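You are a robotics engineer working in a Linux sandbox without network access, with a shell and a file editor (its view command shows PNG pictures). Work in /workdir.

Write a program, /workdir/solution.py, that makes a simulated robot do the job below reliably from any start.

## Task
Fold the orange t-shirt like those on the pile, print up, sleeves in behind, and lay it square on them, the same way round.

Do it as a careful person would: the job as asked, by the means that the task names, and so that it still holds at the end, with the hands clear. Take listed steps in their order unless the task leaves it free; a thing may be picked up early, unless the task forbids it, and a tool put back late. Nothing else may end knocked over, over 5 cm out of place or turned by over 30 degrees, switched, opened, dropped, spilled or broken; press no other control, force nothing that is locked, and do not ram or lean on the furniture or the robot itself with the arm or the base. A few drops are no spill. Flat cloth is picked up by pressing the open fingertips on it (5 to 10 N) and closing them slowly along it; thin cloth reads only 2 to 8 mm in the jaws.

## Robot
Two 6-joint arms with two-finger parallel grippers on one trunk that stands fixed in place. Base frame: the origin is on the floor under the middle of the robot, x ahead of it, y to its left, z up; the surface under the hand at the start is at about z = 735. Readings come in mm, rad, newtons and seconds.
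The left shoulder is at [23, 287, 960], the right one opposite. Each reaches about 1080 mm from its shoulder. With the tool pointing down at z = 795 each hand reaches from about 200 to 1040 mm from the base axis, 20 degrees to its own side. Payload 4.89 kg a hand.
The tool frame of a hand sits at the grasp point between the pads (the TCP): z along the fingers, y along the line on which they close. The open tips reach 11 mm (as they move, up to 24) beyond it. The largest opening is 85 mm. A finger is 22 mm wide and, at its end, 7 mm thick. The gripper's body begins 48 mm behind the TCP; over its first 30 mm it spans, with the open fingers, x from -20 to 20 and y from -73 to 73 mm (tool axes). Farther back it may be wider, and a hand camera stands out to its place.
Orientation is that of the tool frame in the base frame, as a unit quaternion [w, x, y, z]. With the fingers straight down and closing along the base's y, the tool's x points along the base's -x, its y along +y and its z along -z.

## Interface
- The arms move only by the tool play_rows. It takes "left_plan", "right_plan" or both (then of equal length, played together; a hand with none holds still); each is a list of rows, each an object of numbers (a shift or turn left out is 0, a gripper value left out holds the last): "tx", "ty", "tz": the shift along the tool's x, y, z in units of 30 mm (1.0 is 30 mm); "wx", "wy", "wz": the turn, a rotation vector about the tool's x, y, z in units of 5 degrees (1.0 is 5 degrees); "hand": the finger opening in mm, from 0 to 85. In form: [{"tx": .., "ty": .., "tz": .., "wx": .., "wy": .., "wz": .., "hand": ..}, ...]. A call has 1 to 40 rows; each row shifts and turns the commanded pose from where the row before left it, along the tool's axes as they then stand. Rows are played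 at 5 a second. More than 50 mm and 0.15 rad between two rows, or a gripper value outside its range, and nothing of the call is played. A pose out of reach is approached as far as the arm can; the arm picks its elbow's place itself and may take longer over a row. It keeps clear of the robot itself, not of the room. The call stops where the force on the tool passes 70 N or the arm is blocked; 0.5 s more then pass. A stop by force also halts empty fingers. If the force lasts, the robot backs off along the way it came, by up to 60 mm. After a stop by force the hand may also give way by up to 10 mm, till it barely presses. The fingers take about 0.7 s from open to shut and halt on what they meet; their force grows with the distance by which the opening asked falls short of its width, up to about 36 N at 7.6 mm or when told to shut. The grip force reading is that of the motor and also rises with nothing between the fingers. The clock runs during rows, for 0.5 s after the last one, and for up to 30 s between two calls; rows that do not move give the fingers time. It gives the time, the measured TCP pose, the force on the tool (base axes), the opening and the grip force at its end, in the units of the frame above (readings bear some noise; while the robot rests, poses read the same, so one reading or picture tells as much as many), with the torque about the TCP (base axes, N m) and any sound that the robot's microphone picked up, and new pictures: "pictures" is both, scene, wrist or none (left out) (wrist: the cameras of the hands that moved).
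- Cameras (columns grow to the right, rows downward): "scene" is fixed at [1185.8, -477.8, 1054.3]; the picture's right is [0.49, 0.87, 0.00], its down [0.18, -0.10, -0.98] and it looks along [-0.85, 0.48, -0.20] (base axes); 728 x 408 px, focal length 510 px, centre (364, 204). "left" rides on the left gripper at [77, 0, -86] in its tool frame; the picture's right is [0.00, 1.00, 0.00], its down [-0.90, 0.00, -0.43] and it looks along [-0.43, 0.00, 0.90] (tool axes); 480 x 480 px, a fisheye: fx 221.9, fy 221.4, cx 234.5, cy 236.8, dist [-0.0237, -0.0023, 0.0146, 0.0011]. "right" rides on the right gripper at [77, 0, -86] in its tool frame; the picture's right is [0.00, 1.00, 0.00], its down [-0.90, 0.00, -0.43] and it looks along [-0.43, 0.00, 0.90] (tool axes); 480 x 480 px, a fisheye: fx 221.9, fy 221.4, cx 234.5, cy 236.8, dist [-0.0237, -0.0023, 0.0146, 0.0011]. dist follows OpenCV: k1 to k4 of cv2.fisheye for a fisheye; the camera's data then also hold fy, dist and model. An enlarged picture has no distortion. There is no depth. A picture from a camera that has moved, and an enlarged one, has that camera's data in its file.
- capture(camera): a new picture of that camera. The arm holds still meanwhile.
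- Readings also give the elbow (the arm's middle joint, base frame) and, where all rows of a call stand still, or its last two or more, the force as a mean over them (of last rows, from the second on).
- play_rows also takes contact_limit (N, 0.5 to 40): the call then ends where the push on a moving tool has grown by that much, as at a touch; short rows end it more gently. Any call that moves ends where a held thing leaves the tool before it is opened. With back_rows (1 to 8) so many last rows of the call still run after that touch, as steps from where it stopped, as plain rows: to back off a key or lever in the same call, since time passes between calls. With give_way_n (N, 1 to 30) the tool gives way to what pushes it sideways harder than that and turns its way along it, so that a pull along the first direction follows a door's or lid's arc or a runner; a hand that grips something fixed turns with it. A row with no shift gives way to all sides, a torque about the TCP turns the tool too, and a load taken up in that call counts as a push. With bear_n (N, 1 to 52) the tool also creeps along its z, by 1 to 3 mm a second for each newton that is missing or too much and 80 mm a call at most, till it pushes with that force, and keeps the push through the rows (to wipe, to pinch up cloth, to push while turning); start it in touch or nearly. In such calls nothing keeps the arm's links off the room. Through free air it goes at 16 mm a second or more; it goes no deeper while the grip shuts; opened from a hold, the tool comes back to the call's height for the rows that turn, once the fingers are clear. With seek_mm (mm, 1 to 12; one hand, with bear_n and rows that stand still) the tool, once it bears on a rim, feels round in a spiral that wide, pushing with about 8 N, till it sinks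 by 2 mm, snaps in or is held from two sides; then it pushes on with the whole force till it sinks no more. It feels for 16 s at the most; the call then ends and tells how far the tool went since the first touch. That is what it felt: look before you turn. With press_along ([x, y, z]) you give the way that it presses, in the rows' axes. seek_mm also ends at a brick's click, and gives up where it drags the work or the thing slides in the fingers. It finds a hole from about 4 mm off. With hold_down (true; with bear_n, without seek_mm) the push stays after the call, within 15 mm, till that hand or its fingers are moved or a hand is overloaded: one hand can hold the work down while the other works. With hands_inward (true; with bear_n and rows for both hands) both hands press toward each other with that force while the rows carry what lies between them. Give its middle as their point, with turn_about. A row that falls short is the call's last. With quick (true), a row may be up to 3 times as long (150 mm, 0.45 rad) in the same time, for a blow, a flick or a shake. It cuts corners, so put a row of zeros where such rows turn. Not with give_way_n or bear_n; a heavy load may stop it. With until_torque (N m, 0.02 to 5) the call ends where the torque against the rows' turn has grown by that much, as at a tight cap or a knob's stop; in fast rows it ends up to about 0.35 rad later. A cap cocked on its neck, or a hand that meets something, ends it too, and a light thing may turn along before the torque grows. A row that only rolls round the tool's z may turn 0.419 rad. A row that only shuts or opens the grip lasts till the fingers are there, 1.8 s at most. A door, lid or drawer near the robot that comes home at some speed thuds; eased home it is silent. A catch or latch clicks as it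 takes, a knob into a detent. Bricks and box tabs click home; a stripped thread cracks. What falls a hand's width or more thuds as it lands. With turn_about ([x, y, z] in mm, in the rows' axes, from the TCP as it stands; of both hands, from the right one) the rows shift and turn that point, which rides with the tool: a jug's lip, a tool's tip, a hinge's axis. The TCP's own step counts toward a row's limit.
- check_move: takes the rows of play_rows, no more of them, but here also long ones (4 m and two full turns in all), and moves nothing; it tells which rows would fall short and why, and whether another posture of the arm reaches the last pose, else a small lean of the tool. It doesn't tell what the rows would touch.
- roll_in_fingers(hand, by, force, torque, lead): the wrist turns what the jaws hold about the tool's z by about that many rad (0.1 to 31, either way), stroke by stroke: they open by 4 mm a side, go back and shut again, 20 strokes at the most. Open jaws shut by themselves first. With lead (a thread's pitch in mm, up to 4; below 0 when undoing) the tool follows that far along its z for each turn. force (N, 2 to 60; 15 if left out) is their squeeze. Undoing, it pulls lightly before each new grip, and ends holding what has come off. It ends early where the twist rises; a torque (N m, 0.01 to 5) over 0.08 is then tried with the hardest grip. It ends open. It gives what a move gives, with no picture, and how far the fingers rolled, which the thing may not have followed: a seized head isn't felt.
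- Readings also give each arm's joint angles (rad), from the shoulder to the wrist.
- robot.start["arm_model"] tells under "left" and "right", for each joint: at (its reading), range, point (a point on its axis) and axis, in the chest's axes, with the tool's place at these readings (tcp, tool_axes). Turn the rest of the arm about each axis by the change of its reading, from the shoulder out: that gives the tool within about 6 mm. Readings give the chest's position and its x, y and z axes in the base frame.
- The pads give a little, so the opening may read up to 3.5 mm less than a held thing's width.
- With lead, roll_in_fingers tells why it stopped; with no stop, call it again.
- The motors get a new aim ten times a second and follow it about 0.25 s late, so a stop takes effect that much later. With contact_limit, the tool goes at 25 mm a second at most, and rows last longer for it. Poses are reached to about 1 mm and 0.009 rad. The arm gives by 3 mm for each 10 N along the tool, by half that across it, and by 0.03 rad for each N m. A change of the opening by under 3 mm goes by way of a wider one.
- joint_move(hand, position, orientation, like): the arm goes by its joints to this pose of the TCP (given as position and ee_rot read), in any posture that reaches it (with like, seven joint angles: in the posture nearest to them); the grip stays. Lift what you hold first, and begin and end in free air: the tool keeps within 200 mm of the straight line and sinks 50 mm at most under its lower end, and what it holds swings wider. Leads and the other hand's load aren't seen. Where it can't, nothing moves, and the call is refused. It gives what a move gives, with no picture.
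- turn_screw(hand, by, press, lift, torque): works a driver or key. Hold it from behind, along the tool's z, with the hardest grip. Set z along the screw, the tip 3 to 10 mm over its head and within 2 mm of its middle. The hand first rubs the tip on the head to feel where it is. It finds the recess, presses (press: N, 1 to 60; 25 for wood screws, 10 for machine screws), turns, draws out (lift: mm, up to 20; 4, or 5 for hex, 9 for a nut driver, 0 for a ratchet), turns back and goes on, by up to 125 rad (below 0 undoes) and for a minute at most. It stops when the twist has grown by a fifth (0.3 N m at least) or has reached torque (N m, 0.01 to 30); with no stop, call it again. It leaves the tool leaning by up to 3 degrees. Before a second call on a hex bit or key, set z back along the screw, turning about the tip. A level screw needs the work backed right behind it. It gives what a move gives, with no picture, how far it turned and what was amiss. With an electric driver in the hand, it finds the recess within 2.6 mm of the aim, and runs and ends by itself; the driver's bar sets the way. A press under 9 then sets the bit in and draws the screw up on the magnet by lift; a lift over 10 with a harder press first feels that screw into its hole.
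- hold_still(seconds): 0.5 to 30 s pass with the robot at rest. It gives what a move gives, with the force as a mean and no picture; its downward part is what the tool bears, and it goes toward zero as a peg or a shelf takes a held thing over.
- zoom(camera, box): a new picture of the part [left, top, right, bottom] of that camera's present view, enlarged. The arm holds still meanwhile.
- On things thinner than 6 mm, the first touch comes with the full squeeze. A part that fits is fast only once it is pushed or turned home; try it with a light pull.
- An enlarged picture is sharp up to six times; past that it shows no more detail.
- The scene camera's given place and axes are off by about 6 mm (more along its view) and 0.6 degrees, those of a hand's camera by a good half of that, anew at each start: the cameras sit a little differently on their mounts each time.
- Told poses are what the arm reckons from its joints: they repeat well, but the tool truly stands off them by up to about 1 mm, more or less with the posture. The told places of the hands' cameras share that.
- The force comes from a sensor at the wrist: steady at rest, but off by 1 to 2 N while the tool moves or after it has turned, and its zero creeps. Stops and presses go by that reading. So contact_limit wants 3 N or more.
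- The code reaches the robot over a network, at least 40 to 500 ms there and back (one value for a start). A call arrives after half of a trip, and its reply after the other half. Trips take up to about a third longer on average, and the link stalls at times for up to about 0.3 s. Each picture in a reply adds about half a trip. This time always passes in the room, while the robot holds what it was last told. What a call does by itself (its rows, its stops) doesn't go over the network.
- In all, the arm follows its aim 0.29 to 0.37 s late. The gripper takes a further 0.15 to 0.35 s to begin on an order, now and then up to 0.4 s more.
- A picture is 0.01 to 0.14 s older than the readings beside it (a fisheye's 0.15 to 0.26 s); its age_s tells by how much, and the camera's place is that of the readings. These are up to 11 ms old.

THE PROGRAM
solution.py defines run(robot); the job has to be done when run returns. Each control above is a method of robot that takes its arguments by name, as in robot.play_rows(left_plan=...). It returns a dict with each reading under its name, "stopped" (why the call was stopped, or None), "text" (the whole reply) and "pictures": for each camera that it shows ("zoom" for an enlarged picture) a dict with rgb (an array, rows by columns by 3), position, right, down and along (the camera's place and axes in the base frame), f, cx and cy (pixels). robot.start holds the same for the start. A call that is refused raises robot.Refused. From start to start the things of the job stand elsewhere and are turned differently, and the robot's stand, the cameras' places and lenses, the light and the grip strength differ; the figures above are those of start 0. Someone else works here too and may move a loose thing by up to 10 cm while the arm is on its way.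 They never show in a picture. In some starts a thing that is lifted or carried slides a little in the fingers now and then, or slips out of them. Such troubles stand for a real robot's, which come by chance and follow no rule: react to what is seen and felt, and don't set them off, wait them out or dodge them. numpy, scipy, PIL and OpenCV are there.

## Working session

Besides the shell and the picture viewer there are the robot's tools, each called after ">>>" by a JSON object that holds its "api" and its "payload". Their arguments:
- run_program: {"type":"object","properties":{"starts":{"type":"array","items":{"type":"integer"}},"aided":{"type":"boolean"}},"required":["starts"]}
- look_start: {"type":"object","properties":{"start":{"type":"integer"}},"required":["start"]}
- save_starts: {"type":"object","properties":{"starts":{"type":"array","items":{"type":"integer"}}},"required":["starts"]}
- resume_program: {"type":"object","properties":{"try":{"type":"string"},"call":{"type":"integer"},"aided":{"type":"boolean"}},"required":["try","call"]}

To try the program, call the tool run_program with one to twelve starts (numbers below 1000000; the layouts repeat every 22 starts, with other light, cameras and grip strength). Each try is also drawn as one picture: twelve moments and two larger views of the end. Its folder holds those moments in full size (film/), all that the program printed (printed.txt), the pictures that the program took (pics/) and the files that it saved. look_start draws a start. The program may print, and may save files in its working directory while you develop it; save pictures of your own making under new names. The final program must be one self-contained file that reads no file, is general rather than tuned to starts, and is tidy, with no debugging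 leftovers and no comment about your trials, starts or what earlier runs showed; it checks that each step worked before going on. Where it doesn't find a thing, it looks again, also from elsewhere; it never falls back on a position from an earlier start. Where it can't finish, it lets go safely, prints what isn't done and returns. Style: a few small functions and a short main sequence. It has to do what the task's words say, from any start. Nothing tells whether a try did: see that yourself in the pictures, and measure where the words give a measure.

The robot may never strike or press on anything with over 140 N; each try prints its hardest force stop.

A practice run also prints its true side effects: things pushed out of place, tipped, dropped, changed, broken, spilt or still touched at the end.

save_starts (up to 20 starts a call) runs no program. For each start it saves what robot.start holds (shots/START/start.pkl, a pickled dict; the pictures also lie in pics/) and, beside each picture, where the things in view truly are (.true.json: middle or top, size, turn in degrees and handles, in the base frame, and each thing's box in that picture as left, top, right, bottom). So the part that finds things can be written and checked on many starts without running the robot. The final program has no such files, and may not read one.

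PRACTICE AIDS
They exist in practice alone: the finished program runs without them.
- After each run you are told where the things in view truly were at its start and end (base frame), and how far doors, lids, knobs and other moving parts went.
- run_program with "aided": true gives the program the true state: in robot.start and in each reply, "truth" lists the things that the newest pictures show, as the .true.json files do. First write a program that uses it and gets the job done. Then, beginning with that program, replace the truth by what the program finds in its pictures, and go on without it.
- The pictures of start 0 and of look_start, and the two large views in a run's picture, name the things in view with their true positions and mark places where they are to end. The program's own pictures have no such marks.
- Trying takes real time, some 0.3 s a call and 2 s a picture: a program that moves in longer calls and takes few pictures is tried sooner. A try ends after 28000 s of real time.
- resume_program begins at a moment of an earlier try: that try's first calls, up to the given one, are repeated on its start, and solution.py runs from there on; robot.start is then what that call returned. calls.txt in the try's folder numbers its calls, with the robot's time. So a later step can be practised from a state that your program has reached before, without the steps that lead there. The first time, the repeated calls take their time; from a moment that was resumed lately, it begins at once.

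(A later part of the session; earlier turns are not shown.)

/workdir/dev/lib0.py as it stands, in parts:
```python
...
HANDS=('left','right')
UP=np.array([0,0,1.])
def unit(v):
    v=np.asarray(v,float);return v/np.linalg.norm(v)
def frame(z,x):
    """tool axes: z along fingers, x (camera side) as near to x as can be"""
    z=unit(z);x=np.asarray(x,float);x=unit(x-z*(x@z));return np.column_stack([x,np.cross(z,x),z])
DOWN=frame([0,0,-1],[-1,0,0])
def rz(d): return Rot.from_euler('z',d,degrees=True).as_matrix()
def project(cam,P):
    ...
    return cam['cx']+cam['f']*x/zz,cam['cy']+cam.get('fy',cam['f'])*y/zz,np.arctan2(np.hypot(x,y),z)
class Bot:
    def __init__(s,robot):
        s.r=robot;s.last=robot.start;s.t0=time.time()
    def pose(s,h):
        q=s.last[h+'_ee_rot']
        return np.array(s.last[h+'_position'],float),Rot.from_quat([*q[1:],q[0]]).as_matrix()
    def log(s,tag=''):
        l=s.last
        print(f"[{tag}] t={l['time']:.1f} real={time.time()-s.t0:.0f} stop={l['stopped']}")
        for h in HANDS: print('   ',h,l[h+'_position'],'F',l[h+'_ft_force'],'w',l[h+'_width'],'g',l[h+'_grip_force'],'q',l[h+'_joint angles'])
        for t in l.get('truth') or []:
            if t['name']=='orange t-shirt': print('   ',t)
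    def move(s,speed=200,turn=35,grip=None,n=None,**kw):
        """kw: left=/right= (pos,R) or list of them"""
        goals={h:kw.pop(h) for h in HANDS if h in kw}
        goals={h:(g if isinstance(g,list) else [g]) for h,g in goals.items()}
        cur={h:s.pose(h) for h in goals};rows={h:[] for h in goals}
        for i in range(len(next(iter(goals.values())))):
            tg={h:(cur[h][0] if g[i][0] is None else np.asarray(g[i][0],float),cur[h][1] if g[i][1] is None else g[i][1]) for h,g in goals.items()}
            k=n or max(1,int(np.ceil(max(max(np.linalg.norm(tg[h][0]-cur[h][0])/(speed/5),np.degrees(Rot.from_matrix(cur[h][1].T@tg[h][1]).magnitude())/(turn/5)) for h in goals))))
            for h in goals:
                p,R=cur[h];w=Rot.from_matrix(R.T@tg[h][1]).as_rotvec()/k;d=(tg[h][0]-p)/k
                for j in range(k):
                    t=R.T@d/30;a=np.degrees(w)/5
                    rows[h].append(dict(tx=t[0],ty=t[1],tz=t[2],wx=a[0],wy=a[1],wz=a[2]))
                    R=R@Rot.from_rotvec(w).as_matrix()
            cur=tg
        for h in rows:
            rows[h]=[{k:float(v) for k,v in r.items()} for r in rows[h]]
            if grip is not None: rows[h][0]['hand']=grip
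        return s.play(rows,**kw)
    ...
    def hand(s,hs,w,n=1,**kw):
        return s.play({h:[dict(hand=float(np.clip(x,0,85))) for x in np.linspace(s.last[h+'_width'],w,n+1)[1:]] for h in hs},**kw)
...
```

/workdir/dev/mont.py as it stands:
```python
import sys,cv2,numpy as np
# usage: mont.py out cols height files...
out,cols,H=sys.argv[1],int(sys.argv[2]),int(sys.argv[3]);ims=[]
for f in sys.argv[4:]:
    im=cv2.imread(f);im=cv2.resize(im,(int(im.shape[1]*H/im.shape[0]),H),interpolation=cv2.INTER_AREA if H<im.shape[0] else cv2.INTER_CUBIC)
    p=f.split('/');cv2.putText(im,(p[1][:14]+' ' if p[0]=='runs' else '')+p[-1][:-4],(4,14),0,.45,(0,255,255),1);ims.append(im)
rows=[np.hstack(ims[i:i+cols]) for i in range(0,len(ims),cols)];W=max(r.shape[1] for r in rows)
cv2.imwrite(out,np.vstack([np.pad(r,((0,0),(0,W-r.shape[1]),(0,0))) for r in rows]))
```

>>> {"api": "run_program", "payload": {"starts": [4,20,1,23], "aided": true}}

```text
start 4: the program ran to its end; ended at 21 s after 5 calls; force stops 0; side effects: shop tee is still touched; picture: runs/004_start4/film.png
truly, at the start (base frame, mm): orange t-shirt middle [498.0, 18.0, 765.0], its own corners (two of the hem, then the upper outer ends) [[420.0, 36.0, 737.0], [488.0, -11.0, 740.0], [490.0, -68.0, 736.0], [439.0, 105.0, 736.0]], the middle of its top edge [598.0, -2.0, 744.0], 18% lying open; leaflet middle [739.0, 530.0, 868.0], turned -90.0 degrees; folded orange t-shirt middle [479.0, -273.0, 766.0], turned -79.0 degrees; walnut front plate middle [545.0, 470.0, 745.0], turned -88.0 degrees; folded orange t-shirt middle [490.0, -261.0, 745.0], turned -82.0 degrees; copper dome tweeter middle [415.0, 450.0, 744.0], turned -90.0 degrees; felt damper middle [415.0, 510.0, 755.0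], turned -90.0 degrees; aluminium knob middle [340.0, 420.0, 743.0], turned -90.0 degrees
truly, at the end (base frame, mm): orange t-shirt middle [639.0, 22.0, 1381.0], its own corners (two of the hem, then the upper outer ends) [[624.0, -56.0, 1341.0], [703.0, 61.0, 1270.0], [628.0, 37.0, 1177.0], [592.0, 34.0, 1372.0]], the middle of its top edge [654.0, -25.0, 1285.0], 10% lying open; folded orange t-shirt middle [479.0, -273.0, 766.0], turned -79.0 degrees; folded orange t-shirt middle [490.0, -261.0, 745.0], turned -82.0 degrees
10.0, -240.5, 1098.8] F [-0.1, 0.0, -0.1] w 85.3 g 0.1 q [0.08, 0.169, 0.0, 1.497, 1.67, 1.569, 0.082]
    {'name': 'orange t-shirt', 'centre': [497.0, 22.0, 761.0], 'corners': [[405.0, 109.0, 755.0], [484.0, -84.0, 749.0], [613.0, -13.0, 741.0], [497.0, 121.0, 749.0]], 'top_z': 814.0, 'own_corners': [[419.0, 35.0, 736.0], [488.0, -10.0, 740.0], [490.0, -68.0, 736.0], [440.0, 105.0, 736.0]], 'lies_open': 0.17, 'neck': [598.0, -2.0, 744.0]}
[closed] t=14.0 real=82 stop=None
    left [453.5, 84.2, 767.6] F [-0.5, -1.7, 6.9] w 7.2 g 13.8 q [0.443, 0.463, 0.0, 2.114, 2.576, 1.569, 2.604]
    right [609.8, -240.5, 1098.8] F [-0.2, -0.4, -0.3] w 85.3 g 0.0 q [0.08, 0.169, 0.0, 1.497, 1.67, 1.569, 0.082]
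    {'name': 'orange t-shirt', 'centre': [496.0, 23.0, 761.0], 'corners': [[401.0, 43.0, 749.0], [509.0, -89.0, 741.0], [613.0, -12.0, 740.0], [495.0, 114.0, 743.0]], 'top_z': 813.0, 'own_corners': [[420.0, 37.0, 737.0], [488.0, -11.0, 740.0], [490.0, -68.0, 736.0], [434.0, 102.0, 736.0]], 'lies_open': 0.16, 'neck': [599.0, -1.0, 744.0]}
time: 14.0
left_position: [453.5, 84.2, 767.6]
left_ee_rot: [0.001, 0.882, -0.471, 0.0]
left_ft_force: [-0.5, -1.7, 6.9]
left_mean force: [-0.09, -1.29, 7.31]
left_moment: [-0.05, -0.1, -0.03]
left_width: 7.2
left_grip_force: 13.8
left_joint angles: [0.443, 0.463, 0.0, 2.114, 2.576, 1.569, 2.604]
left_elbow: [228.0, 332.0, 1339.9]
right_position: [609.8, -240.5, 1098.8]
right_ee_rot: [0.001, 0.001, 1.0, 0.001]
right_ft_force: [-0.2, -0.4, -0.3]
right_mean force: [-0.35, -0.24, -0.06]
right_moment: [0.07, -0.03, 0.0]
right_width: 85.3
right_grip_force: 0.0
right_joint angles: [0.08, 0.169, 0.0, 1.497, 1.67, 1.569, 0.082]
right_elbow: [130.8, -407.0, 1378.9]
left joints allow a turn about the tool's z of: [5.585, -0.349]
chest position: [-0.1, -0.1, 960.1]
chest axes: [[1.0, 0.0, 0.0001], [0.0, 1.0, 0.0001], [-0.0001, -0.0001, 1.0]]
[up] t=20.3 real=137 stop=None
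    left [599.7, 60.6, 1477.5] F [1.4, 1.0, -0.4] w 6.4 g 12.1 q [0.166, -0.042, 0.0, 1.396, 2.508, 0.993, 2.906]
    right [450.5, -300.9, 1100.1] F [-1.2, -0.8, 0.9] w 85.3 g 0.2 q [-0.799, -0.204, 0.0, 2.238, 0.475, 0.332, 0.012]
    {'name': 'orange t-shirt', 'centre': [642.0, 21.0, 1383.0], 'corners': [[563.0, 6.0, 1457.0], [685.0, -61.0, 1389.0], [718.0, 63.0, 1283.0], [607.0, 99.0, 1317.0]], 'top_z': 1506.0, 'own_corners': [[628.0, -56.0, 1343.0], [711.0, 60.0, 1274.0], [644.0, 30.0, 1178.0], [595.0, 32.0, 1372.0]], 'lies_open': 0.1, 'neck': [657.0, -26.0, 1287.0]}

start 20: the program ran to its end; ended at 15 s after 5 calls; force stops 0; side effects: shop tee is still touched; picture: runs/004_start20/film.png
truly, at the start (base frame, mm): orange t-shirt middle [478.0, 19.0, 765.0], its own corners (two of the hem, then the upper outer ends) [[409.0, 61.0, 737.0], [458.0, -6.0, 740.0], [441.0, -60.0, 736.0], [450.0, 120.0, 736.0]], the middle of its top edge [565.0, -33.0, 744.0], 18% lying open; folded orange t-shirt middle [504.0, -329.0, 766.0], turned -63.0 degrees; folded orange t-shirt middle [511.0, -320.0, 745.0], turned -65.0 degrees; leaflet middle [738.0, 530.0, 868.0], turned -90.0 degrees; walnut front plate middle [545.0, 470.0, 745.0], turned -88.0 degrees; copper dome tweeter middle [415.0, 450.0, 744.0], turned -90.0 degrees; felt damper middle [415.0, 510.0, 755.0], turned -90.0 degrees; aluminium knob middle [340.0, 420.0, 743.0], turned -90.0 degrees
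truly, at the end (base frame, mm): orange t-shirt middle [628.0, 27.0, 1348.0], its own corners (two of the hem, then the upper outer ends) [[650.0, -48.0, 1300.0], [685.0, 81.0, 1230.0], [597.0, 53.0, 1135.0], [617.0, 28.0, 1467.0]], the middle of its top edge [648.0, -18.0, 1236.0], 10% lying open; folded orange t-shirt middle [504.0, -329.0, 766.0], turned -63.0 degrees; folded orange t-shirt middle [511.0, -320.0, 745.0], turned -65.0 degrees
ight [669.2, -380.4, 1034.9] F [0.1, 0.5, 0.0] w 85.1 g 0.0 q [-0.155, 0.272, 0.0, 1.536, 1.81, 1.573, -0.157]
    {'name': 'orange t-shirt', 'centre': [477.0, 23.0, 761.0], 'corners': [[418.0, 137.0, 742.0], [430.0, -74.0, 748.0], [575.0, -48.0, 741.0], [524.0, 106.0, 771.0]], 'top_z': 812.0, 'own_corners': [[408.0, 60.0, 737.0], [458.0, -6.0, 739.0], [441.0, -60.0, 736.0], [451.0, 120.0, 736.0]], 'lies_open': 0.17, 'neck': [565.0, -33.0, 744.0]}
[closed] t=8.6 real=48 stop=None
    left [454.0, 107.5, 768.0] F [1.3, -1.1, 8.0] w 8.5 g 20.1 q [0.4, 0.44, 0.0, 2.155, 2.595, 1.569, 0.667]
    right [669.0, -380.4, 1035.0] F [0.1, -0.2, 0.0] w 85.1 g 0.1 q [-0.155, 0.272, 0.0, 1.536, 1.81, 1.573, -0.157]
    {'name': 'orange t-shirt', 'centre': [475.0, 33.0, 761.0], 'corners': [[391.0, 84.0, 750.0], [426.0, -69.0, 746.0], [574.0, -43.0, 740.0], [505.0, 129.0, 758.0]], 'top_z': 809.0, 'own_corners': [[406.0, 66.0, 737.0], [455.0, 2.0, 740.0], [442.0, -59.0, 736.0], [454.0, 112.0, 736.0]], 'lies_open': 0.17, 'neck': [566.0, -26.0, 744.0]}
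time: 8.6
left_position: [454.0, 107.5, 768.0]
left_ee_rot: [-0.001, -0.133, 0.991, -0.001]
left_ft_force: [1.3, -1.1, 8.0]
left_mean force: [0.95, -1.76, 8.56]
left_moment: [-0.09, 0.03, 0.0]
left_width: 8.5
left_grip_force: 20.1
left_joint angles: [0.4, 0.44, 0.0, 2.155, 2.595, 1.569, 0.667]
left_elbow: [223.9, 343.3, 1345.1]
right_position: [669.0, -380.4, 1035.0]
right_ee_rot: [0.0, -0.001, 1.0, -0.001]
right_ft_force: [0.1, -0.2, 0.0]
right_mean force: [0.08, -0.23, -0.15]
right_moment: [0.03, 0.02, 0.05]
right_width: 85.1
right_grip_force: 0.1
right_joint angles: [-0.155, 0.272, 0.0, 1.536, 1.81, 1.573, -0.157]
right_elbow: [174.2, -431.0, 1369.1]
left joints allow a turn about the tool's z of: [3.665, -2.269]
chest position: [-0.1, 0.1, 960.0]
chest axes: [[1.0, 0.0, 0.0001], [0.0, 1.0, 0.0001], [-0.0001, -0.0001, 1.0]]
[up] t=14.9 real=108 stop=None
    left [598.7, 60.4, 1477.2] F [1.1, 0.0, -0.9] w 6.8 g 16.4 q [0.164, -0.044, 0.0, 1.403, 2.519, 0.99, 2.904]
    right [450.3, -299.8, 1100.1] F [-3.0, -0.1, 3.0] w 85.1 g 0.1 q [-0.796, -0.202, 0.0, 2.238, 0.473, 0.33, 0.01]
    {'name': 'orange t-shirt', 'centre': [632.0, 29.0, 1348.0], 'corners': [[572.0, 86.0, 1291.0], [600.0, -43.0, 1445.0], [707.0, -10.0, 1322.0], [685.0, 113.0, 1257.0]], 'top_z': 1502.0, 'own_corners': [[654.0, -44.0, 1299.0], [687.0, 91.0, 1233.0], [615.0, 43.0, 1135.0], [617.0, 28.0, 1467.0]], 'lies_open': 0.1, 'neck': [657.0, -14.0, 1237.0]}

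start 1: the program ran to its end; ended at 16 s after 4 calls; force stops 0; side effects: shop tee is still touched; picture: runs/004_start1/film.png
truly, at the start (base frame, mm): orange t-shirt middle [661.0, -32.0, 765.0], its own corners (two of the hem, then the upper outer ends) [[583.0, -13.0, 737.0], [651.0, -61.0, 740.0], [652.0, -117.0, 736.0], [603.0, 56.0, 736.0]], the middle of its top edge [761.0, -53.0, 744.0], 18% lying open; folded orange t-shirt middle [654.0, -336.0, 766.0], turned -76.0 degrees; folded orange t-shirt middle [664.0, -323.0, 745.0], turned -79.0 degrees; aluminium knob middle [540.0, 420.0, 743.0], turned -90.0 degrees; copper dome tweeter middle [615.0, 450.0, 744.0], turned -90.0 degrees; felt damper middle [615.0, 510.0, 755.0], turned -90.0 degrees; walnut front plate middle [745.0, 470.0, 745.0], turned -88.0 degrees; leaflet middle [939.0, 530.0, 868.0], turned -90.0 degrees
truly, at the end (base frame, mm): orange t-shirt middle [619.0, 39.0, 1260.0], its own corners (two of the hem, then the upper outer ends) [[701.0, 72.0, 1299.0], [648.0, 80.0, 1330.0], [595.0, 102.0, 1111.0], [693.0, 4.0, 1087.0]], the middle of its top edge [535.0, 69.0, 1088.0], 11% lying open; folded orange t-shirt middle [654.0, -336.0, 766.0], turned -76.0 degrees; folded orange t-shirt middle [664.0, -323.0, 745.0], turned -79.0 degrees
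[start] t=0.0 real=0 stop=None
    left [595.2, 291.6, 999.3] F [0.0, 0.0, 0.0] w 85.1 g 0.0 q [-0.01, 0.159, 0.0, 1.773, 1.932, 1.571, -0.01]
    right [691.3, -249.9, 1003.9] F [0.0, 0.0, 0.0] w 85.1 g 0.0 q [0.058, 0.393, 0.0, 1.454, 1.847, 1.571, 0.056]
    {'name': 'orange t-shirt', 'centre': [661.0, -32.0, 765.0], 'corners': [[565.0, 61.0, 750.0], [654.0, -138.0, 748.0], [775.0, -64.0, 741.0], [658.0, 69.0, 744.0]], 'top_z': 823.0, 'own_corners': [[583.0, -13.0, 737.0], [651.0, -61.0, 740.0], [652.0, -117.0, 736.0], [603.0, 56.0, 736.0]], 'lies_open': 0.18, 'neck': [761.0, -53.0, 744.0]}
[above] t=4.0 real=5 stop=None
    left [661.2, -32.8, 822.8] F [0.1, 0.4, 0.7] w 40.0 g 0.0 q [0.466, 0.785, 0.0, 1.307, 2.093, 1.571, 0.466]
    right [691.4, -250.1, 1003.8] F [0.0, 0.0, 0.5] w 85.1 g 0.0 q [0.056, 0.393, 0.0, 1.454, 1.847, 1.571, 0.056]
    {'name': 'orange t-shirt', 'centre': [662.0, -32.0, 763.0], 'corners': [[565.0, 61.0, 750.0], [654.0, -137.0, 749.0], [775.0, -64.0, 741.0], [658.0, 69.0, 744.0]], 'top_z': 808.0, 'own_corners': [[583.0, -13.0, 737.0], [651.0, -61.0, 738.0], [652.0, -117.0, 736.0], [603.0, 56.0, 736.0]], 'lies_open': 0.18, 'neck': [761.0, -53.0, 744.0]}
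[closed] t=9.8 real=40 stop=None
    left [661.1, -32.8, 822.8] F [0.0, 0.5, 0.5] w 3.2 g 6.6 q [0.466, 0.785, 0.0, 1.307, 2.094, 1.569, 0.466]
    right [691.3, -250.1, 1003.9] F [0.0, 0.2, 0.5] w 85.1 g 0.0 q [0.056, 0.393, 0.0, 1.454, 1.847, 1.571, 0.056]
    {'name': 'orange t-shirt', 'centre': [662.0, -33.0, 763.0], 'corners': [[566.0, 61.0, 750.0], [655.0, -138.0, 747.0], [775.0, -65.0, 741.0], [659.0, 69.0, 744.0]], 'top_z': 810.0, 'own_corners': [[583.0, -13.0, 737.0], [651.0, -61.0, 738.0], [652.0, -118.0, 736.0], [604.0, 56.0, 736.0]], 'lies_open': 0.18, 'neck': [761.0, -54.0, 745.0]}
[up] t=15.9 real=82 stop=None
    left [599.5, 60.5, 1480.4] F [1.1, 1.2, 3.3] w 3.2 g 7.2 q [0.164, -0.042, 0.0, 1.396, 2.517, 0.99, 2.911]
    right [449.8, -299.8, 1100.2] F [0.1, 1.3, 0.7] w 85.1 g 0.1 q [-0.798, -0.206, 0.0, 2.239, 0.473, 0.33, 0.014]
    {'name': 'orange t-shirt', 'centre': [619.0, 39.0, 1260.0], 'corners': [[520.0, 81.0, 1093.0], [587.0, -48.0, 1094.0], [711.0, -2.0, 1092.0], [605.0, 119.0, 1209.0]], 'top_z': 1487.0, 'own_corners': [[702.0, 74.0, 1300.0], [648.0, 82.0, 1330.0], [593.0, 104.0, 1112.0], [697.0, -2.0, 1087.0]], 'lies_open': 0.12, 'neck': [533.0, 70.0, 1088.0]}

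start 23: the program ran to its end; ended at 17 s after 4 calls; force stops 0; side effects: shop tee is still touched; picture: runs/004_start23/film.png
truly, at the start (base frame, mm): orange t-shirt middle [661.0, -32.0, 765.0], its own corners (two of the hem, then the upper outer ends) [[583.0, -13.0, 737.0], [651.0, -61.0, 740.0], [652.0, -117.0, 736.0], [603.0, 56.0, 736.0]], the middle of its top edge [761.0, -53.0, 744.0], 18% lying open; aluminium knob middle [540.0, 420.0, 743.0], turned -90.0 degrees; folded orange t-shirt middle [654.0, -336.0, 766.0], turned -76.0 degrees; copper dome tweeter middle [615.0, 450.0, 744.0], turned -90.0 degrees; folded orange t-shirt middle [664.0, -323.0, 745.0], turned -79.0 degrees; felt damper middle [615.0, 510.0, 755.0], turned -90.0 degrees; walnut front plate middle [745.0, 470.0, 745.0], turned -88.0 degrees
truly, at the end (base frame, mm): orange t-shirt middle [624.0, 37.0, 1260.0], its own corners (two of the hem, then the upper outer ends) [[715.0, 48.0, 1299.0], [643.0, 108.0, 1339.0], [563.0, 43.0, 1111.0], [698.0, -29.0, 1092.0]], the middle of its top edge [597.0, 28.0, 1084.0], 11% lying open; folded orange t-shirt middle [654.0, -336.0, 766.0], turned -76.0 degrees; folded orange t-shirt middle [664.0, -323.0, 745.0], turned -79.0 degrees
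[start] t=0.0 real=0 stop=None
    left [546.9, 250.6, 1014.7] F [0.0, 0.0, 0.0] w 85.1 g 0.1 q [0.072, 0.063, 0.0, 1.84, 1.902, 1.571, 0.072]
    right [672.8, -347.3, 1092.5] F [0.0, 0.0, 0.0] w 85.1 g 0.0 q [-0.101, 0.267, 0.0, 1.395, 1.662, 1.571, -0.101]
    {'name': 'orange t-shirt', 'centre': [661.0, -32.0, 765.0], 'corners': [[565.0, 61.0, 750.0], [654.0, -138.0, 748.0], [775.0, -64.0, 741.0], [658.0, 69.0, 744.0]], 'top_z': 823.0, 'own_corners': [[583.0, -13.0, 737.0], [651.0, -61.0, 740.0], [652.0, -117.0, 736.0], [603.0, 56.0, 736.0]], 'lies_open': 0.18, 'neck': [761.0, -53.0, 744.0]}
[above] t=4.0 real=7 stop=None
    left [660.8, -31.8, 814.2] F [0.0, 0.0, 0.4] w 40.3 g 0.2 q [0.466, 0.794, 0.0, 1.318, 2.114, 1.571, 0.466]
    right [672.8, -347.3, 1092.6] F [-0.7, 0.3, -0.3] w 85.1 g 0.1 q [-0.101, 0.267, 0.0, 1.395, 1.662, 1.571, -0.101]
    {'name': 'orange t-shirt', 'centre': [662.0, -32.0, 761.0], 'corners': [[566.0, 61.0, 750.0], [654.0, -137.0, 749.0], [775.0, -65.0, 741.0], [659.0, 69.0, 744.0]], 'top_z': 804.0, 'own_corners': [[583.0, -13.0, 737.0], [651.0, -61.0, 738.0], [652.0, -117.0, 736.0], [603.0, 56.0, 736.0]], 'lies_open': 0.18, 'neck': [761.0, -54.0, 744.0]}
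[closed] t=10.0 real=45 stop=None
    left [660.5, -31.6, 814.0] F [-0.3, -0.1, 0.3] w 3.0 g 11.5 q [0.466, 0.794, 0.0, 1.319, 2.115, 1.569, 0.466]
    right [672.8, -347.3, 1092.5] F [-0.3, 0.1, -0.3] w 85.1 g 0.1 q [-0.101, 0.267, 0.0, 1.395, 1.662, 1.571, -0.101]
    {'name': 'orange t-shirt', 'centre': [663.0, -33.0, 761.0], 'corners': [[566.0, 61.0, 750.0], [654.0, -138.0, 748.0], [775.0, -65.0, 741.0], [660.0, 69.0, 744.0]], 'top_z': 805.0, 'own_corners': [[583.0, -13.0, 737.0], [651.0, -62.0, 738.0], [652.0, -118.0, 736.0], [605.0, 56.0, 736.0]], 'lies_open': 0.18, 'neck': [761.0, -54.0, 745.0]}
[up] t=16.4 real=92 stop=None
    left [601.3, 61.1, 1479.7] F [-1.3, -2.9, 0.6] w 2.7 g 10.8 q [0.161, -0.037, 0.0, 1.393, 2.515, 0.983, 2.909]
    right [450.1, -299.2, 1099.9] F [-0.2, -1.5, -0.3] w 85.1 g 0.0 q [-0.796, -0.201, 0.0, 2.239, 0.468, 0.33, 0.0]
    {'name': 'orange t-shirt', 'centre': [623.0, 38.0, 1260.0], 'corners': [[544.0, 61.0, 1126.0], [631.0, -43.0, 1107.0], [705.0, -29.0, 1193.0], [650.0, 114.0, 1112.0]], 'top_z': 1486.0, 'own_corners': [[715.0, 32.0, 1299.0], [646.0, 104.0, 1339.0], [561.0, 62.0, 1112.0], [688.0, -39.0, 1092.0]], 'lies_open': 0.11, 'neck': [594.0, 36.0, 1085.0]}
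```

```bash
cd /workdir; ls runs; for d in runs/00[4-9]*; do echo $d; grep -A1 -E '^\[[a-z]' $d/printed.txt | grep -v '^--' | cut -c1-90; tail -1 $d/printed.txt; ls $d/pics | grep png | xargs; done
```

```text
003_start4
004_start1
004_start20
004_start23
004_start4
runs/004_start1
[start] t=0.0 real=0 stop=None
    left [595.2, 291.6, 999.3] F [0.0, 0.0, 0.0] w 85.1 g 0.0 q [-0.01, 0.159, 0.0, 1.773,
[above] t=4.0 real=5 stop=None
    left [661.2, -32.8, 822.8] F [0.1, 0.4, 0.7] w 40.0 g 0.0 q [0.466, 0.785, 0.0, 1.307,
[closed] t=9.8 real=40 stop=None
    left [661.1, -32.8, 822.8] F [0.0, 0.5, 0.5] w 3.2 g 6.6 q [0.466, 0.785, 0.0, 1.307, 
[up] t=15.9 real=82 stop=None
    left [599.5, 60.5, 1480.4] F [1.1, 1.2, 3.3] w 3.2 g 7.2 q [0.164, -0.042, 0.0, 1.396,
    {'name': 'orange t-shirt', 'centre': [619.0, 39.0, 1260.0], 'corners': [[520.0, 81.0, 1093.0], [587.0, -48.0, 1094.0], [711.0, -2.0, 1092.0], [605.0, 119.0, 1209.0]], 'top_z': 1487.0, 'own_corners': [[702.0, 74.0, 1300.0], [648.0, 82.0, 1330.0], [593.0, 104.0, 1112.0], [697.0, -2.0, 1087.0]], 'lies_open': 0.12, 'neck': [533.0, 70.0, 1088.0]}
000_left.png 000_right.png 000_scene.png 002_left.png 003_left.png 005_left.png 005_right.png 005_scene.png
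runs/004_start20
[start] t=0.0 real=0 stop=None
    left [630.6, 292.8, 1049.1] F [0.0, 0.0, 0.0] w 85.1 g 0.1 q [-0.01, 0.206, 0.0, 1.585
[above] t=3.8 real=7 stop=None
    left [453.2, 109.1, 775.2] F [0.3, 0.3, 0.7] w 50.4 g 0.7 q [0.4, 0.419, 0.0, 2.157, 2
[touch] t=5.4 real=19 stop=stopped in row 5 (left hand): the force on the tool changed by 
    left [453.8, 108.7, 766.1] F [0.2, 0.1, 2.0] w 50.4 g 0.4 q [0.4, 0.442, 0.0, 2.161, 2
[closed] t=8.6 real=48 stop=None
    left [454.0, 107.5, 768.0] F [1.3, -1.1, 8.0] w 8.5 g 20.1 q [0.4, 0.44, 0.0, 2.155, 2
[up] t=14.9 real=108 stop=None
    left [598.7, 60.4, 1477.2] F [1.1, 0.0, -0.9] w 6.8 g 16.4 q [0.164, -0.044, 0.0, 1.40
    {'name': 'orange t-shirt', 'centre': [632.0, 29.0, 1348.0], 'corners': [[572.0, 86.0, 1291.0], [600.0, -43.0, 1445.0], [707.0, -10.0, 1322.0], [685.0, 113.0, 1257.0]], 'top_z': 1502.0, 'own_corners': [[654.0, -44.0, 1299.0], [687.0, 91.0, 1233.0], [615.0, 43.0, 1135.0], [617.0, 28.0, 1467.0]], 'lies_open': 0.1, 'neck': [657.0, -14.0, 1237.0]}
000_left.png 000_right.png 000_scene.png 002_left.png 005_left.png 006_left.png 006_right.png 006_scene.png
runs/004_start23
[start] t=0.0 real=0 stop=None
    left [546.9, 250.6, 1014.7] F [0.0, 0.0, 0.0] w 85.1 g 0.1 q [0.072, 0.063, 0.0, 1.84,
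[above] t=4.0 real=7 stop=None
    left [660.8, -31.8, 814.2] F [0.0, 0.0, 0.4] w 40.3 g 0.2 q [0.466, 0.794, 0.0, 1.318,
[closed] t=10.0 real=45 stop=None
    left [660.5, -31.6, 814.0] F [-0.3, -0.1, 0.3] w 3.0 g 11.5 q [0.466, 0.794, 0.0, 1.31
[up] t=16.4 real=92 stop=None
    left [601.3, 61.1, 1479.7] F [-1.3, -2.9, 0.6] w 2.7 g 10.8 q [0.161, -0.037, 0.0, 1.3
    {'name': 'orange t-shirt', 'centre': [623.0, 38.0, 1260.0], 'corners': [[544.0, 61.0, 1126.0], [631.0, -43.0, 1107.0], [705.0, -29.0, 1193.0], [650.0, 114.0, 1112.0]], 'top_z': 1486.0, 'own_corners': [[715.0, 32.0, 1299.0], [646.0, 104.0, 1339.0], [561.0, 62.0, 1112.0], [688.0, -39.0, 1092.0]], 'lies_open': 0.11, 'neck': [594.0, 36.0, 1085.0]}
000_left.png 000_right.png 000_scene.png 002_left.png 003_left.png 005_left.png 005_right.png 005_scene.png
runs/004_start4
[start] t=0.0 real=0 stop=None
    left [634.9, 285.8, 1038.2] F [0.0, 0.0, 0.0] w 85.3 g 0.0 q [0.0, 0.223, 0.0, 1.588, 
[above] t=5.9 real=8 stop=None
    left [452.6, 83.9, 774.4] F [-2.0, -0.1, 0.4] w 50.5 g 0.2 q [0.443, 0.445, 0.0, 2.11,
[touch] t=7.5 real=19 stop=stopped in row 5 (left hand): the force on the tool changed by 
    left [452.8, 84.3, 765.7] F [-0.6, -0.6, 3.1] w 50.5 g 0.1 q [0.443, 0.466, 0.0, 2.115
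[closed] t=14.0 real=82 stop=None
    left [453.5, 84.2, 767.6] F [-0.5, -1.7, 6.9] w 7.2 g 13.8 q [0.443, 0.463, 0.0, 2.114
[up] t=20.3 real=137 stop=None
    left [599.7, 60.6, 1477.5] F [1.4, 1.0, -0.4] w 6.4 g 12.1 q [0.166, -0.042, 0.0, 1.39
    {'name': 'orange t-shirt', 'centre': [642.0, 21.0, 1383.0], 'corners': [[563.0, 6.0, 1457.0], [685.0, -61.0, 1389.0], [718.0, 63.0, 1283.0], [607.0, 99.0, 1317.0]], 'top_z': 1506.0, 'own_corners': [[628.0, -56.0, 1343.0], [711.0, 60.0, 1274.0], [644.0, 30.0, 1178.0], [595.0, 32.0, 1372.0]], 'lies_open': 0.1, 'neck': [657.0, -26.0, 1287.0]}
000_left.png 000_right.png 000_scene.png 002_left.png 005_left.png 007_left.png 007_right.png 007_scene.png
```

```bash
cd /workdir; R=runs/004_start; python3 dev/mont.py v/a.jpg 4 450 ${R}4/pics/00{2_left,5_left,7_left,7_right}.png ${R}20/pics/00{2_left,5_left,6_left,6_right}.png ${R}1/pics/00{2_left,3_left,5_left,5_right}.png
```

```text
(no output)
```

View /workdir/v/a.jpg

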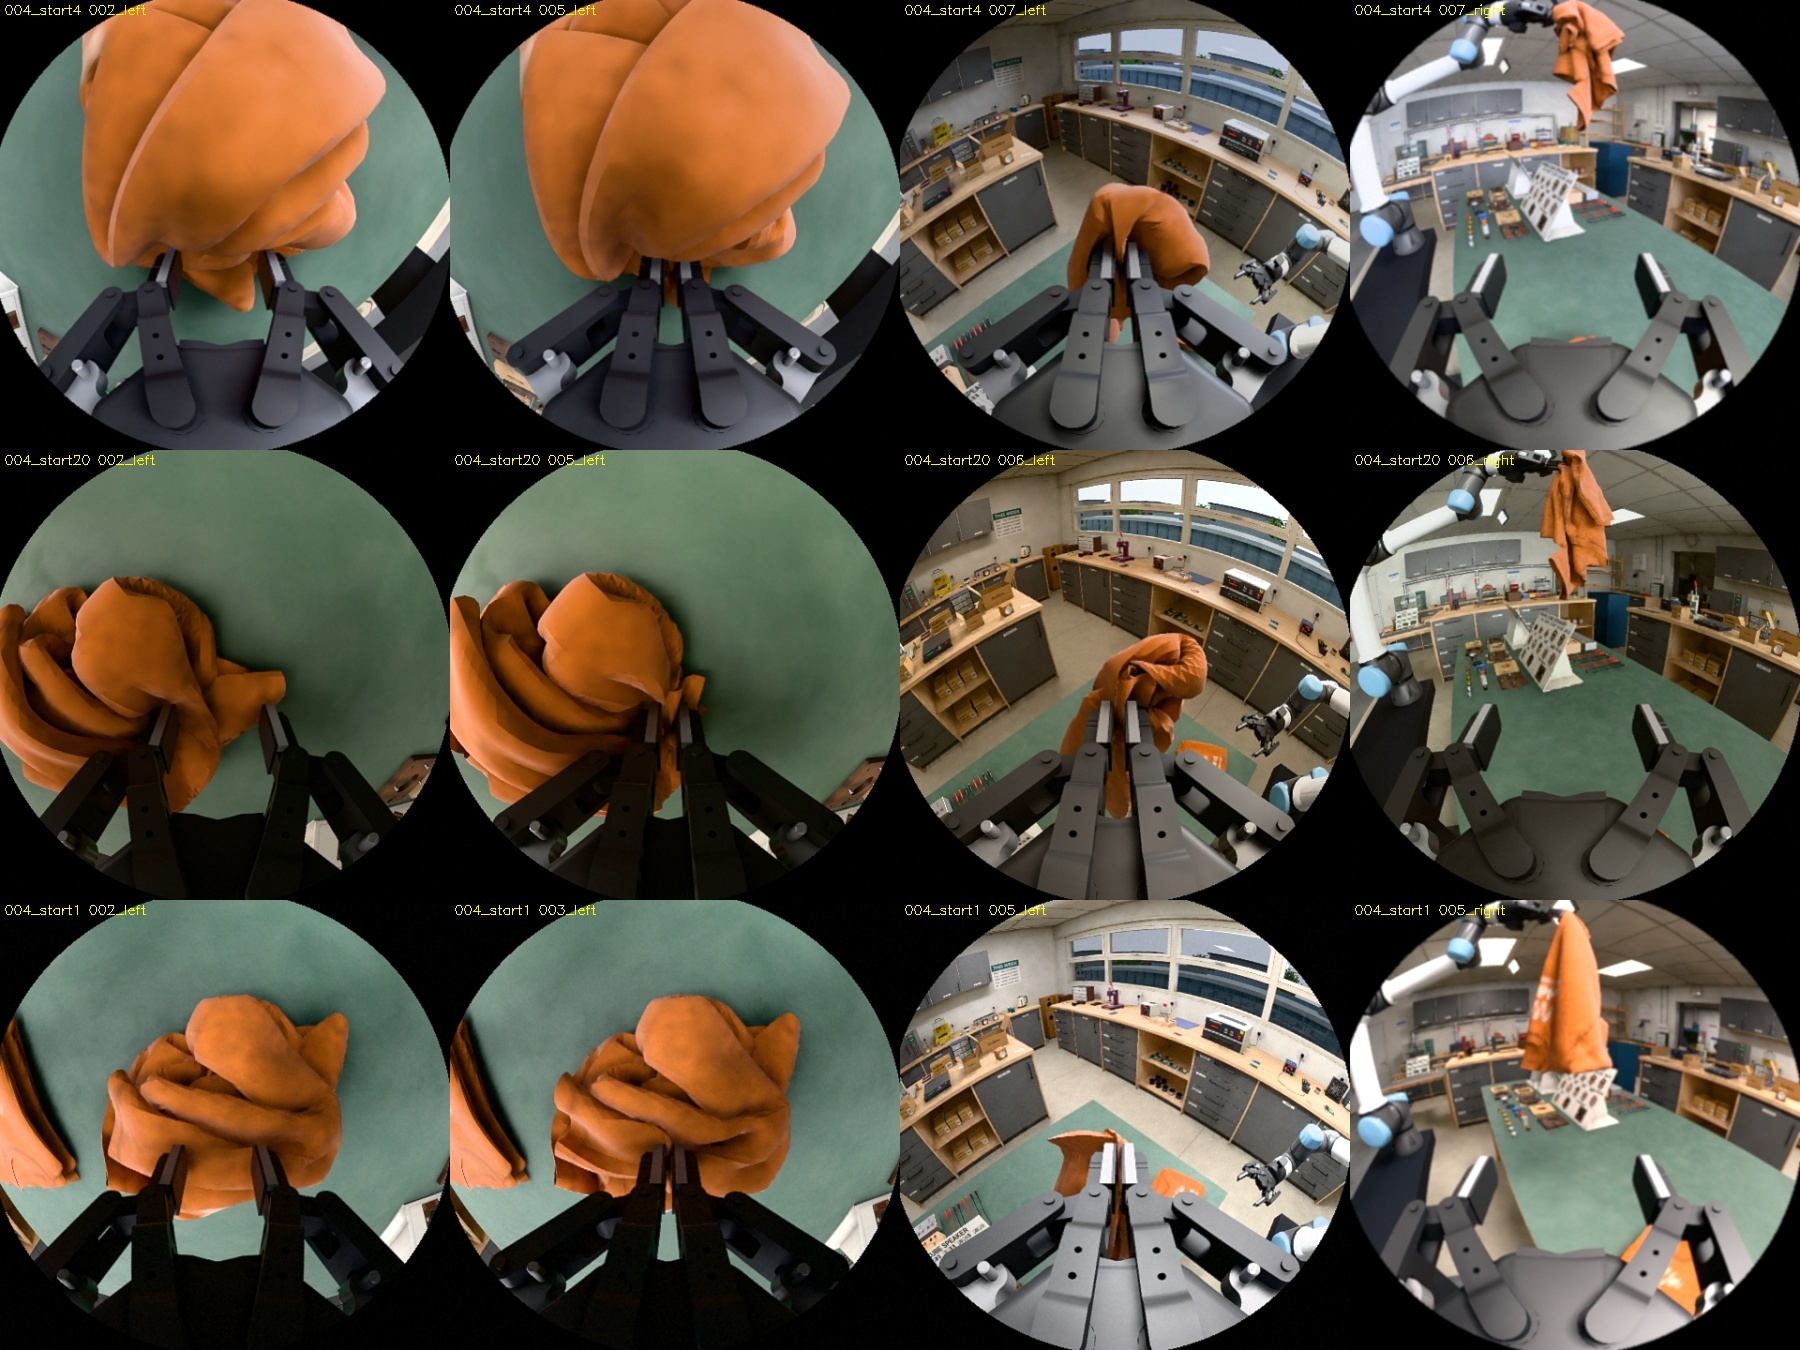

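```bash
cd /workdir; cat > dev/kin.py <<'E'
def joints(hand,p,R):
    """vectorised IK; returns q (...,6) and stretch (distance shoulder-wrist)"""
    m=np.array([1,-1.,1]) if hand=='left' else np.ones(3)
    p=np.asarray(p,float)*m;z=R[...,2]*m;x=R[...,0]*m
    w=p-242*z-[60,-420,960]
    q0=np.arctan2(w[...,1],w[...,0])-np.arcsin(np.minimum(1,134/np.hypot(w[...,0],w[...,1])))
    e=np.stack([np.cos(q0),np.sin(q0),0*q0],-1);n=np.cross(UP,e)
    a=np.cross(z,n);a/=np.linalg.norm(a,axis=-1,keepdims=True)+1e-9
    dot=lambda u,v:(u*v).sum(-1)
    w=w-100*a;r,h=dot(w,e),w[...,2];d=np.hypot(r,h)
    q2=np.arccos(np.clip((d*d-425**2-392**2)/(2*425*392),-1,1))
    q1=np.arctan2(r,h)-np.arctan2(392*np.sin(q2),425+392*np.cos(q2))
    q3=q1+q2+np.arctan2(a[...,2],dot(a,e));q3=(q3+1.3)%(2*np.pi)-1.3
    q4=np.arccos(dot(z,n))
    q5=np.arctan2(dot(np.cross(-a,x),z),dot(-a,x))
    return np.stack([q0,q1,q2,q3,q4,q5],-1),d
E
cat dev/lib0.py dev/kin.py > /tmp/t.py; cat >> /tmp/t.py <<'E'
np.set_printoptions(precision=3,suppress=True)
print(joints('left',[600,60,1480],frame([1,-1,-.5],[0,0,1])),[0.164, -0.042, 0.0, 1.396, 2.517, 0.99, 2.911])
print(joints('right',[450,-300,1100],frame([.5,1,0],[0,0,1])),[-0.798, -0.206, 0.0, 2.239, 0.473, 0.33, 0.014])
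print(joints('left',[661,-33,823],DOWN),[0.466, 0.785, 0.0, 1.307, 2.093, 1.571, 0.466])
print(joints('right',[496,18.5,1362],DOWN),[0.569, 0.653, 0.0, 0.019, 0.677, 1.571, 0.565])
print(joints('left',[450,450,1050],frame([0,-1,0],[0,0,1])),[-0.894, 0.307, 0.0, 1.841, 0.579, 0.895, 0.0])
E
python3 /tmp/t.py
```

```text
(array([ 0.164, -0.039,  1.393,  2.515,  0.99 ,  2.908]), np.float64(627.0163290110705)) [0.164, -0.042, 0.0, 1.396, 2.517, 0.99, 2.911]
(array([-0.796, -0.199,  2.237,  0.467,  0.333,  0.   ]), np.float64(358.25079248096654)) [-0.798, -0.206, 0.0, 2.239, 0.473, 0.33, 0.014]
(array([0.467, 0.786, 1.306, 2.092, 1.571, 0.467]), np.float64(649.1252881241641)) [0.466, 0.785, 0.0, 1.307, 2.093, 1.571, 0.466]
(array([0.57 , 0.664, 0.   , 0.664, 1.571, 0.57 ]), np.float64(817.5716837670973)) [0.569, 0.653, 0.0, 0.019, 0.677, 1.571, 0.565]
(array([-0.895,  0.307,  1.844,  0.581,  0.895,  0.   ]), np.float64(494.19429372594243)) [-0.894, 0.307, 0.0, 1.841, 0.579, 0.895, 0.0]
```

```bash
cd /workdir; cat > /tmp/c.py <<'E'
import cv2,numpy as np
fs=['runs/003_start4/pics/015_left.png','runs/004_start4/pics/007_right.png','runs/004_start20/pics/006_right.png','runs/004_start1/pics/005_right.png','runs/004_start20/pics/006_left.png']
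cols=[]
for f in fs:
    im=cv2.imread(f);g=cv2.GaussianBlur(im.astype('f4'),(0,0),.8)+3
    B,G,R=g[...,0],g[...,1],g[...,2]
    a=np.clip((1-G/R)/.7,0,1);b=np.clip((1-B/R),0,1)
    cols.append(np.vstack([im,cv2.applyColorMap((a*255).astype('u1'),cv2.COLORMAP_TURBO),cv2.applyColorMap((b*255).astype('u1'),cv2.COLORMAP_TURBO)]))
cv2.imwrite('v/a.jpg',cv2.resize(np.hstack(cols),None,fx=.7,fy=.7,interpolation=cv2.INTER_AREA))
E
python3 /tmp/c.py
```

```text
(no output)
```

View /workdir/v/a.jpg

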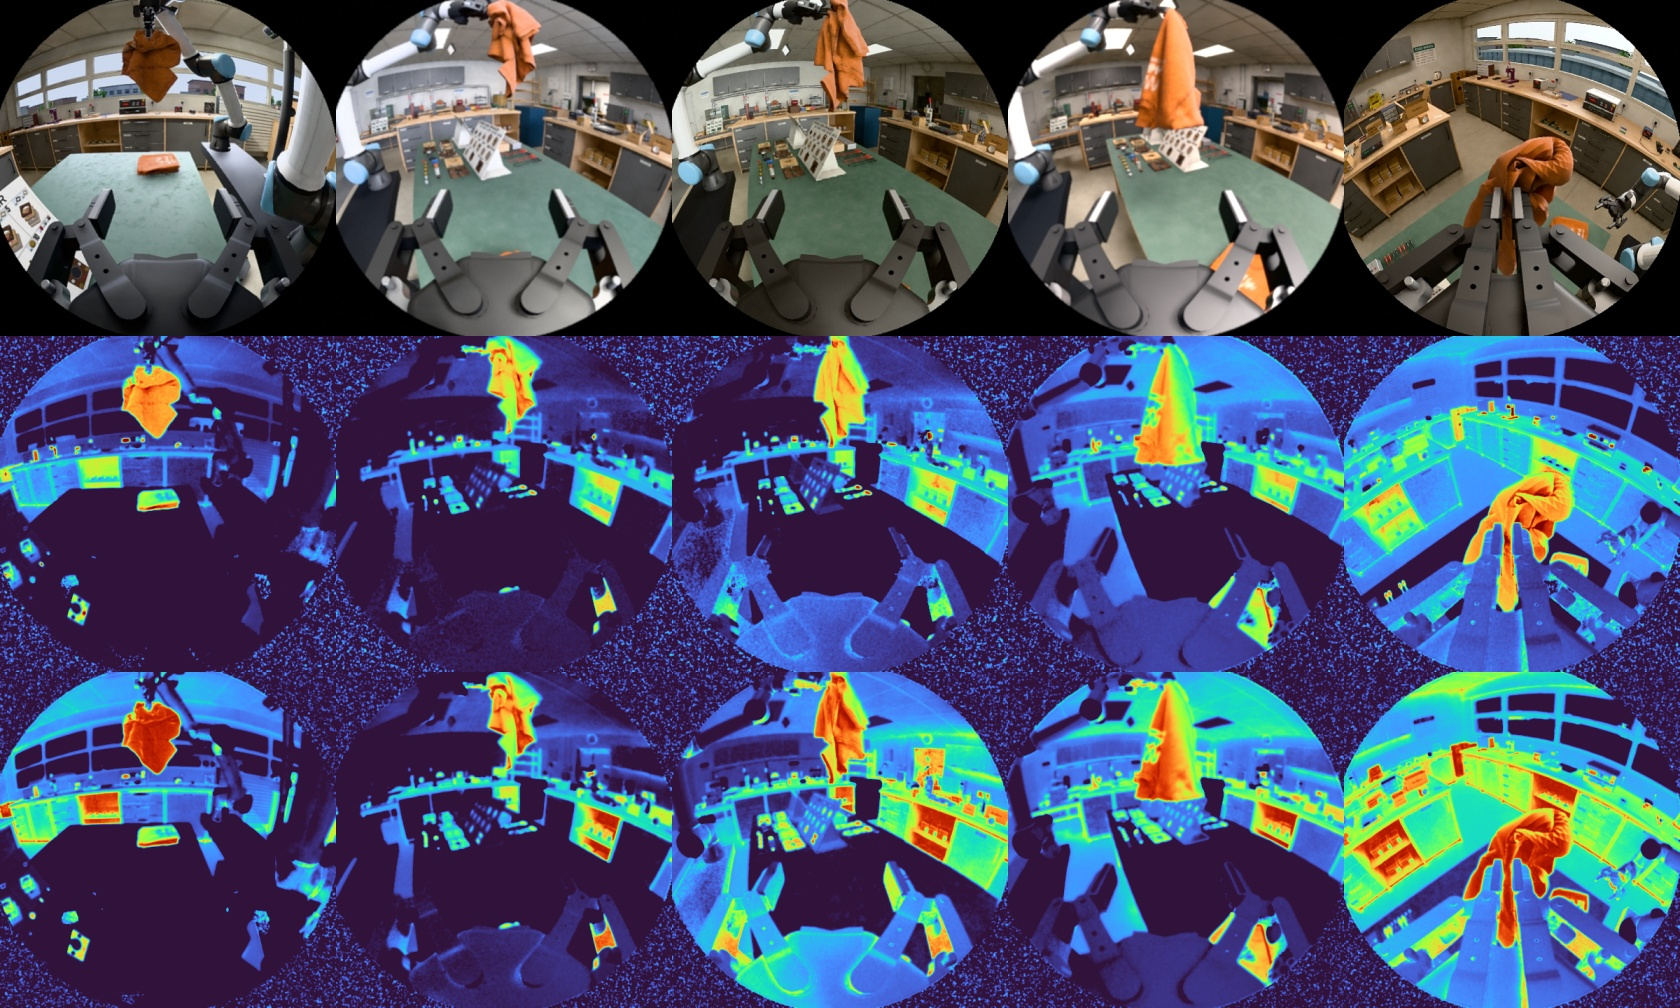

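```bash
cd /workdir; python3 - <<'E'
s=open('dev/lib0.py').read()
a=s.index("    def log(");b=s.index("    def move(")
s=s[:a]+'''    def log(s,tag=''):
        l=s.last
        L(f"[{tag}] t={l['time']:.1f} real={time.time()-s.t0:.0f} stop={l['stopped']}")
        for h in HANDS: L('   ',h,l[h+'_position'],'F',l[h+'_ft_force'],'w',l[h+'_width'],'g',l[h+'_grip_force'],'q',l[h+'_joint angles'])
        for k in l['text'].split('\\n'):
            if 'reach' in k or 'sound' in k or 'stopped' in k: L('   !',k)
        for t in l.get('truth') or []:
            if t['name']=='orange t-shirt': L('    T',np.array(t['own_corners']+[t['neck']]).astype(int).tolist(),t['lies_open'],t['top_z'])
'''+s[b:]
s=s.replace("class Bot:","def L(*a):\n    with open('log.txt','a') as f: print(*a,file=f)\nclass Bot:")
open('dev/lib0.py','w').write(s)
E
cat > dev/s1.py <<'E'
BASE={'left':np.array([60,420,960.]),'right':np.array([60,-420,960.])}
OTHER={'left':'right','right':'left'};SIDE={'left':1,'right':-1}
def orange(rgb):
    g=cv2.GaussianBlur(rgb.astype('f4'),(0,0),.8)+3
    R,G,B=g[...,0],g[...,1],g[...,2]
    return (G<.72*R)&(B<.6*R)&(G-B<.52*(R-B))&(G-B>.1*(R-B))&(R>25)
def level(h,P,swing=0,roll=0,dip=0):
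    """tool level, pointing from the arm's base to P, camera beneath"""
    u=rz(SIDE[h]*(10-swing))@unit((np.asarray(P)-BASE[h])*[1,1,0])
    z=u*np.cos(np.radians(dip))-UP*np.sin(np.radians(dip))
    return frame(z,-UP-u)@rz(SIDE[h]*roll)
def carve(cams,top):
    g=np.arange(-180,181,6.);P=np.stack(np.meshgrid(g,g,np.arange(-760,-150,5.),indexing='ij'),-1).reshape(-1,3)+top
    for c in cams:
        m=orange(c['rgb']);u,v,th=project(c,P);ok=(u>=0)&(u<479)&(v>=0)&(v<479)&(th<1.1)
        P=P[ok];P=P[m[np.rint(v[ok]).astype(int),np.rint(u[ok]).astype(int)]]
    from scipy import ndimage
    I=np.rint((P-top-[-180,-180,-760])/[6,6,5]).astype(int);V=np.zeros((61,61,123),bool);V[tuple(I.T)]=1
    lab=ndimage.label(V,np.ones((3,3,3)))[0][tuple(I.T)]
    return P[lab==np.bincount(lab).argmax()]
def lowest(P):
    z=P[:,2].min();low=P[P[:,2]<z+6];c=low[np.argmin(np.linalg.norm(low-low.mean(0),axis=1))]
    near=P[(P[:,2]<z+30)&(np.linalg.norm(P[:,:2]-c[:2],axis=1)<35)]
    return np.r_[near[:,:2].mean(0),z]
def take_lowest(b,h,top):
    cams=[];tip=top-[0,0,600]
    for sw,back in((22,190),(-22,190),(0,110)):
        R=level(h,top,sw);p=tip-R[:,2]*back;p[2]=max(tip[2]-40,960)
        cams.append(b.move(**{h:(p,R)},grip=85,pictures='wrist',speed=240,turn=42)['pictures'][h])
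        if len(cams)>1:
            tip=lowest(carve(cams,top));L('tip',tip.round(),'drop',top[2]-tip[2]);b.log('look')
    p=tip+[0,0,22]+R[:,2]*3
    b.move(**{h:[(p-[0,0,45],R),(p,R)]},pictures='wrist',speed=150);b.log('at')
    b.hand([h],0,pictures='wrist');b.log('closed')
    return top[2]-p[2]
def swap(b,h,top,drop):
    o=OTHER[h];ph=b.pose(h)[0]
    side=np.array([0,SIDE[o],0.])
    b.move(**{h:[(top-[0,0,330]-side*90,level(h,top,roll=60)),(top,level(h,top,roll=100))],
              o:[(top-[0,0,200]+side*170,level(o,top,roll=60)),(top-[0,0,drop*.75]+side*110,level(o,top,roll=30,dip=20))]},speed=240,turn=42)
    b.hand([o],60);p,R=b.pose(o)
    b.move(**{o:(p-R[:,2]*110+side*30,R)});b.log('swapped')
E
cat > dev/e.py <<'E'
def run(robot):
    b=Bot(robot);b.log('start')
    sh=[t for t in robot.start['truth'] if t['name']=='orange t-shirt'][0]
    c=np.array(sh['centre']);p=c.copy();p[2]=820
    h=min(HANDS,key=lambda h:np.linalg.norm(c-BASE[h]));o=OTHER[h]
    top=np.array([720,np.clip(c[1],-60,150),1610.])
    R=level(h,p,dip=90)
    b.move(**{h:[(p+[0,0,100],R),(p,R)]},grip=40);b.hand([h],0);b.log('closed')
    Ro=level(o,top,22);po=top-Ro[:,2]*230;po[2]=1050
    b.move(**{h:[(p+[0,0,300],level(h,p,dip=55)),(top,level(h,top,roll=60))],o:[(po+[0,SIDE[o]*120,0],level(o,top,10,dip=45)),(po,Ro)]},speed=240,turn=42);b.log('up')
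    for i in range(3):
        h=OTHER[h];drop=take_lowest(b,h,top)
        if b.last[h+'_width']<.8: L('MISS');return
        if i<2: swap(b,h,top,drop)
    m=top*[1,1,0]+[0,0,1250]
    b.move(**{k:(m+[0,SIDE[k]*(drop-30)/2,0],level(k,top,swing=-15,roll=90,dip=30)) for k in HANDS},pictures='both');b.log('spread')
E
cat dev/lib0.py dev/s1.py dev/e.py > solution.py
```

```text
(no output)
```

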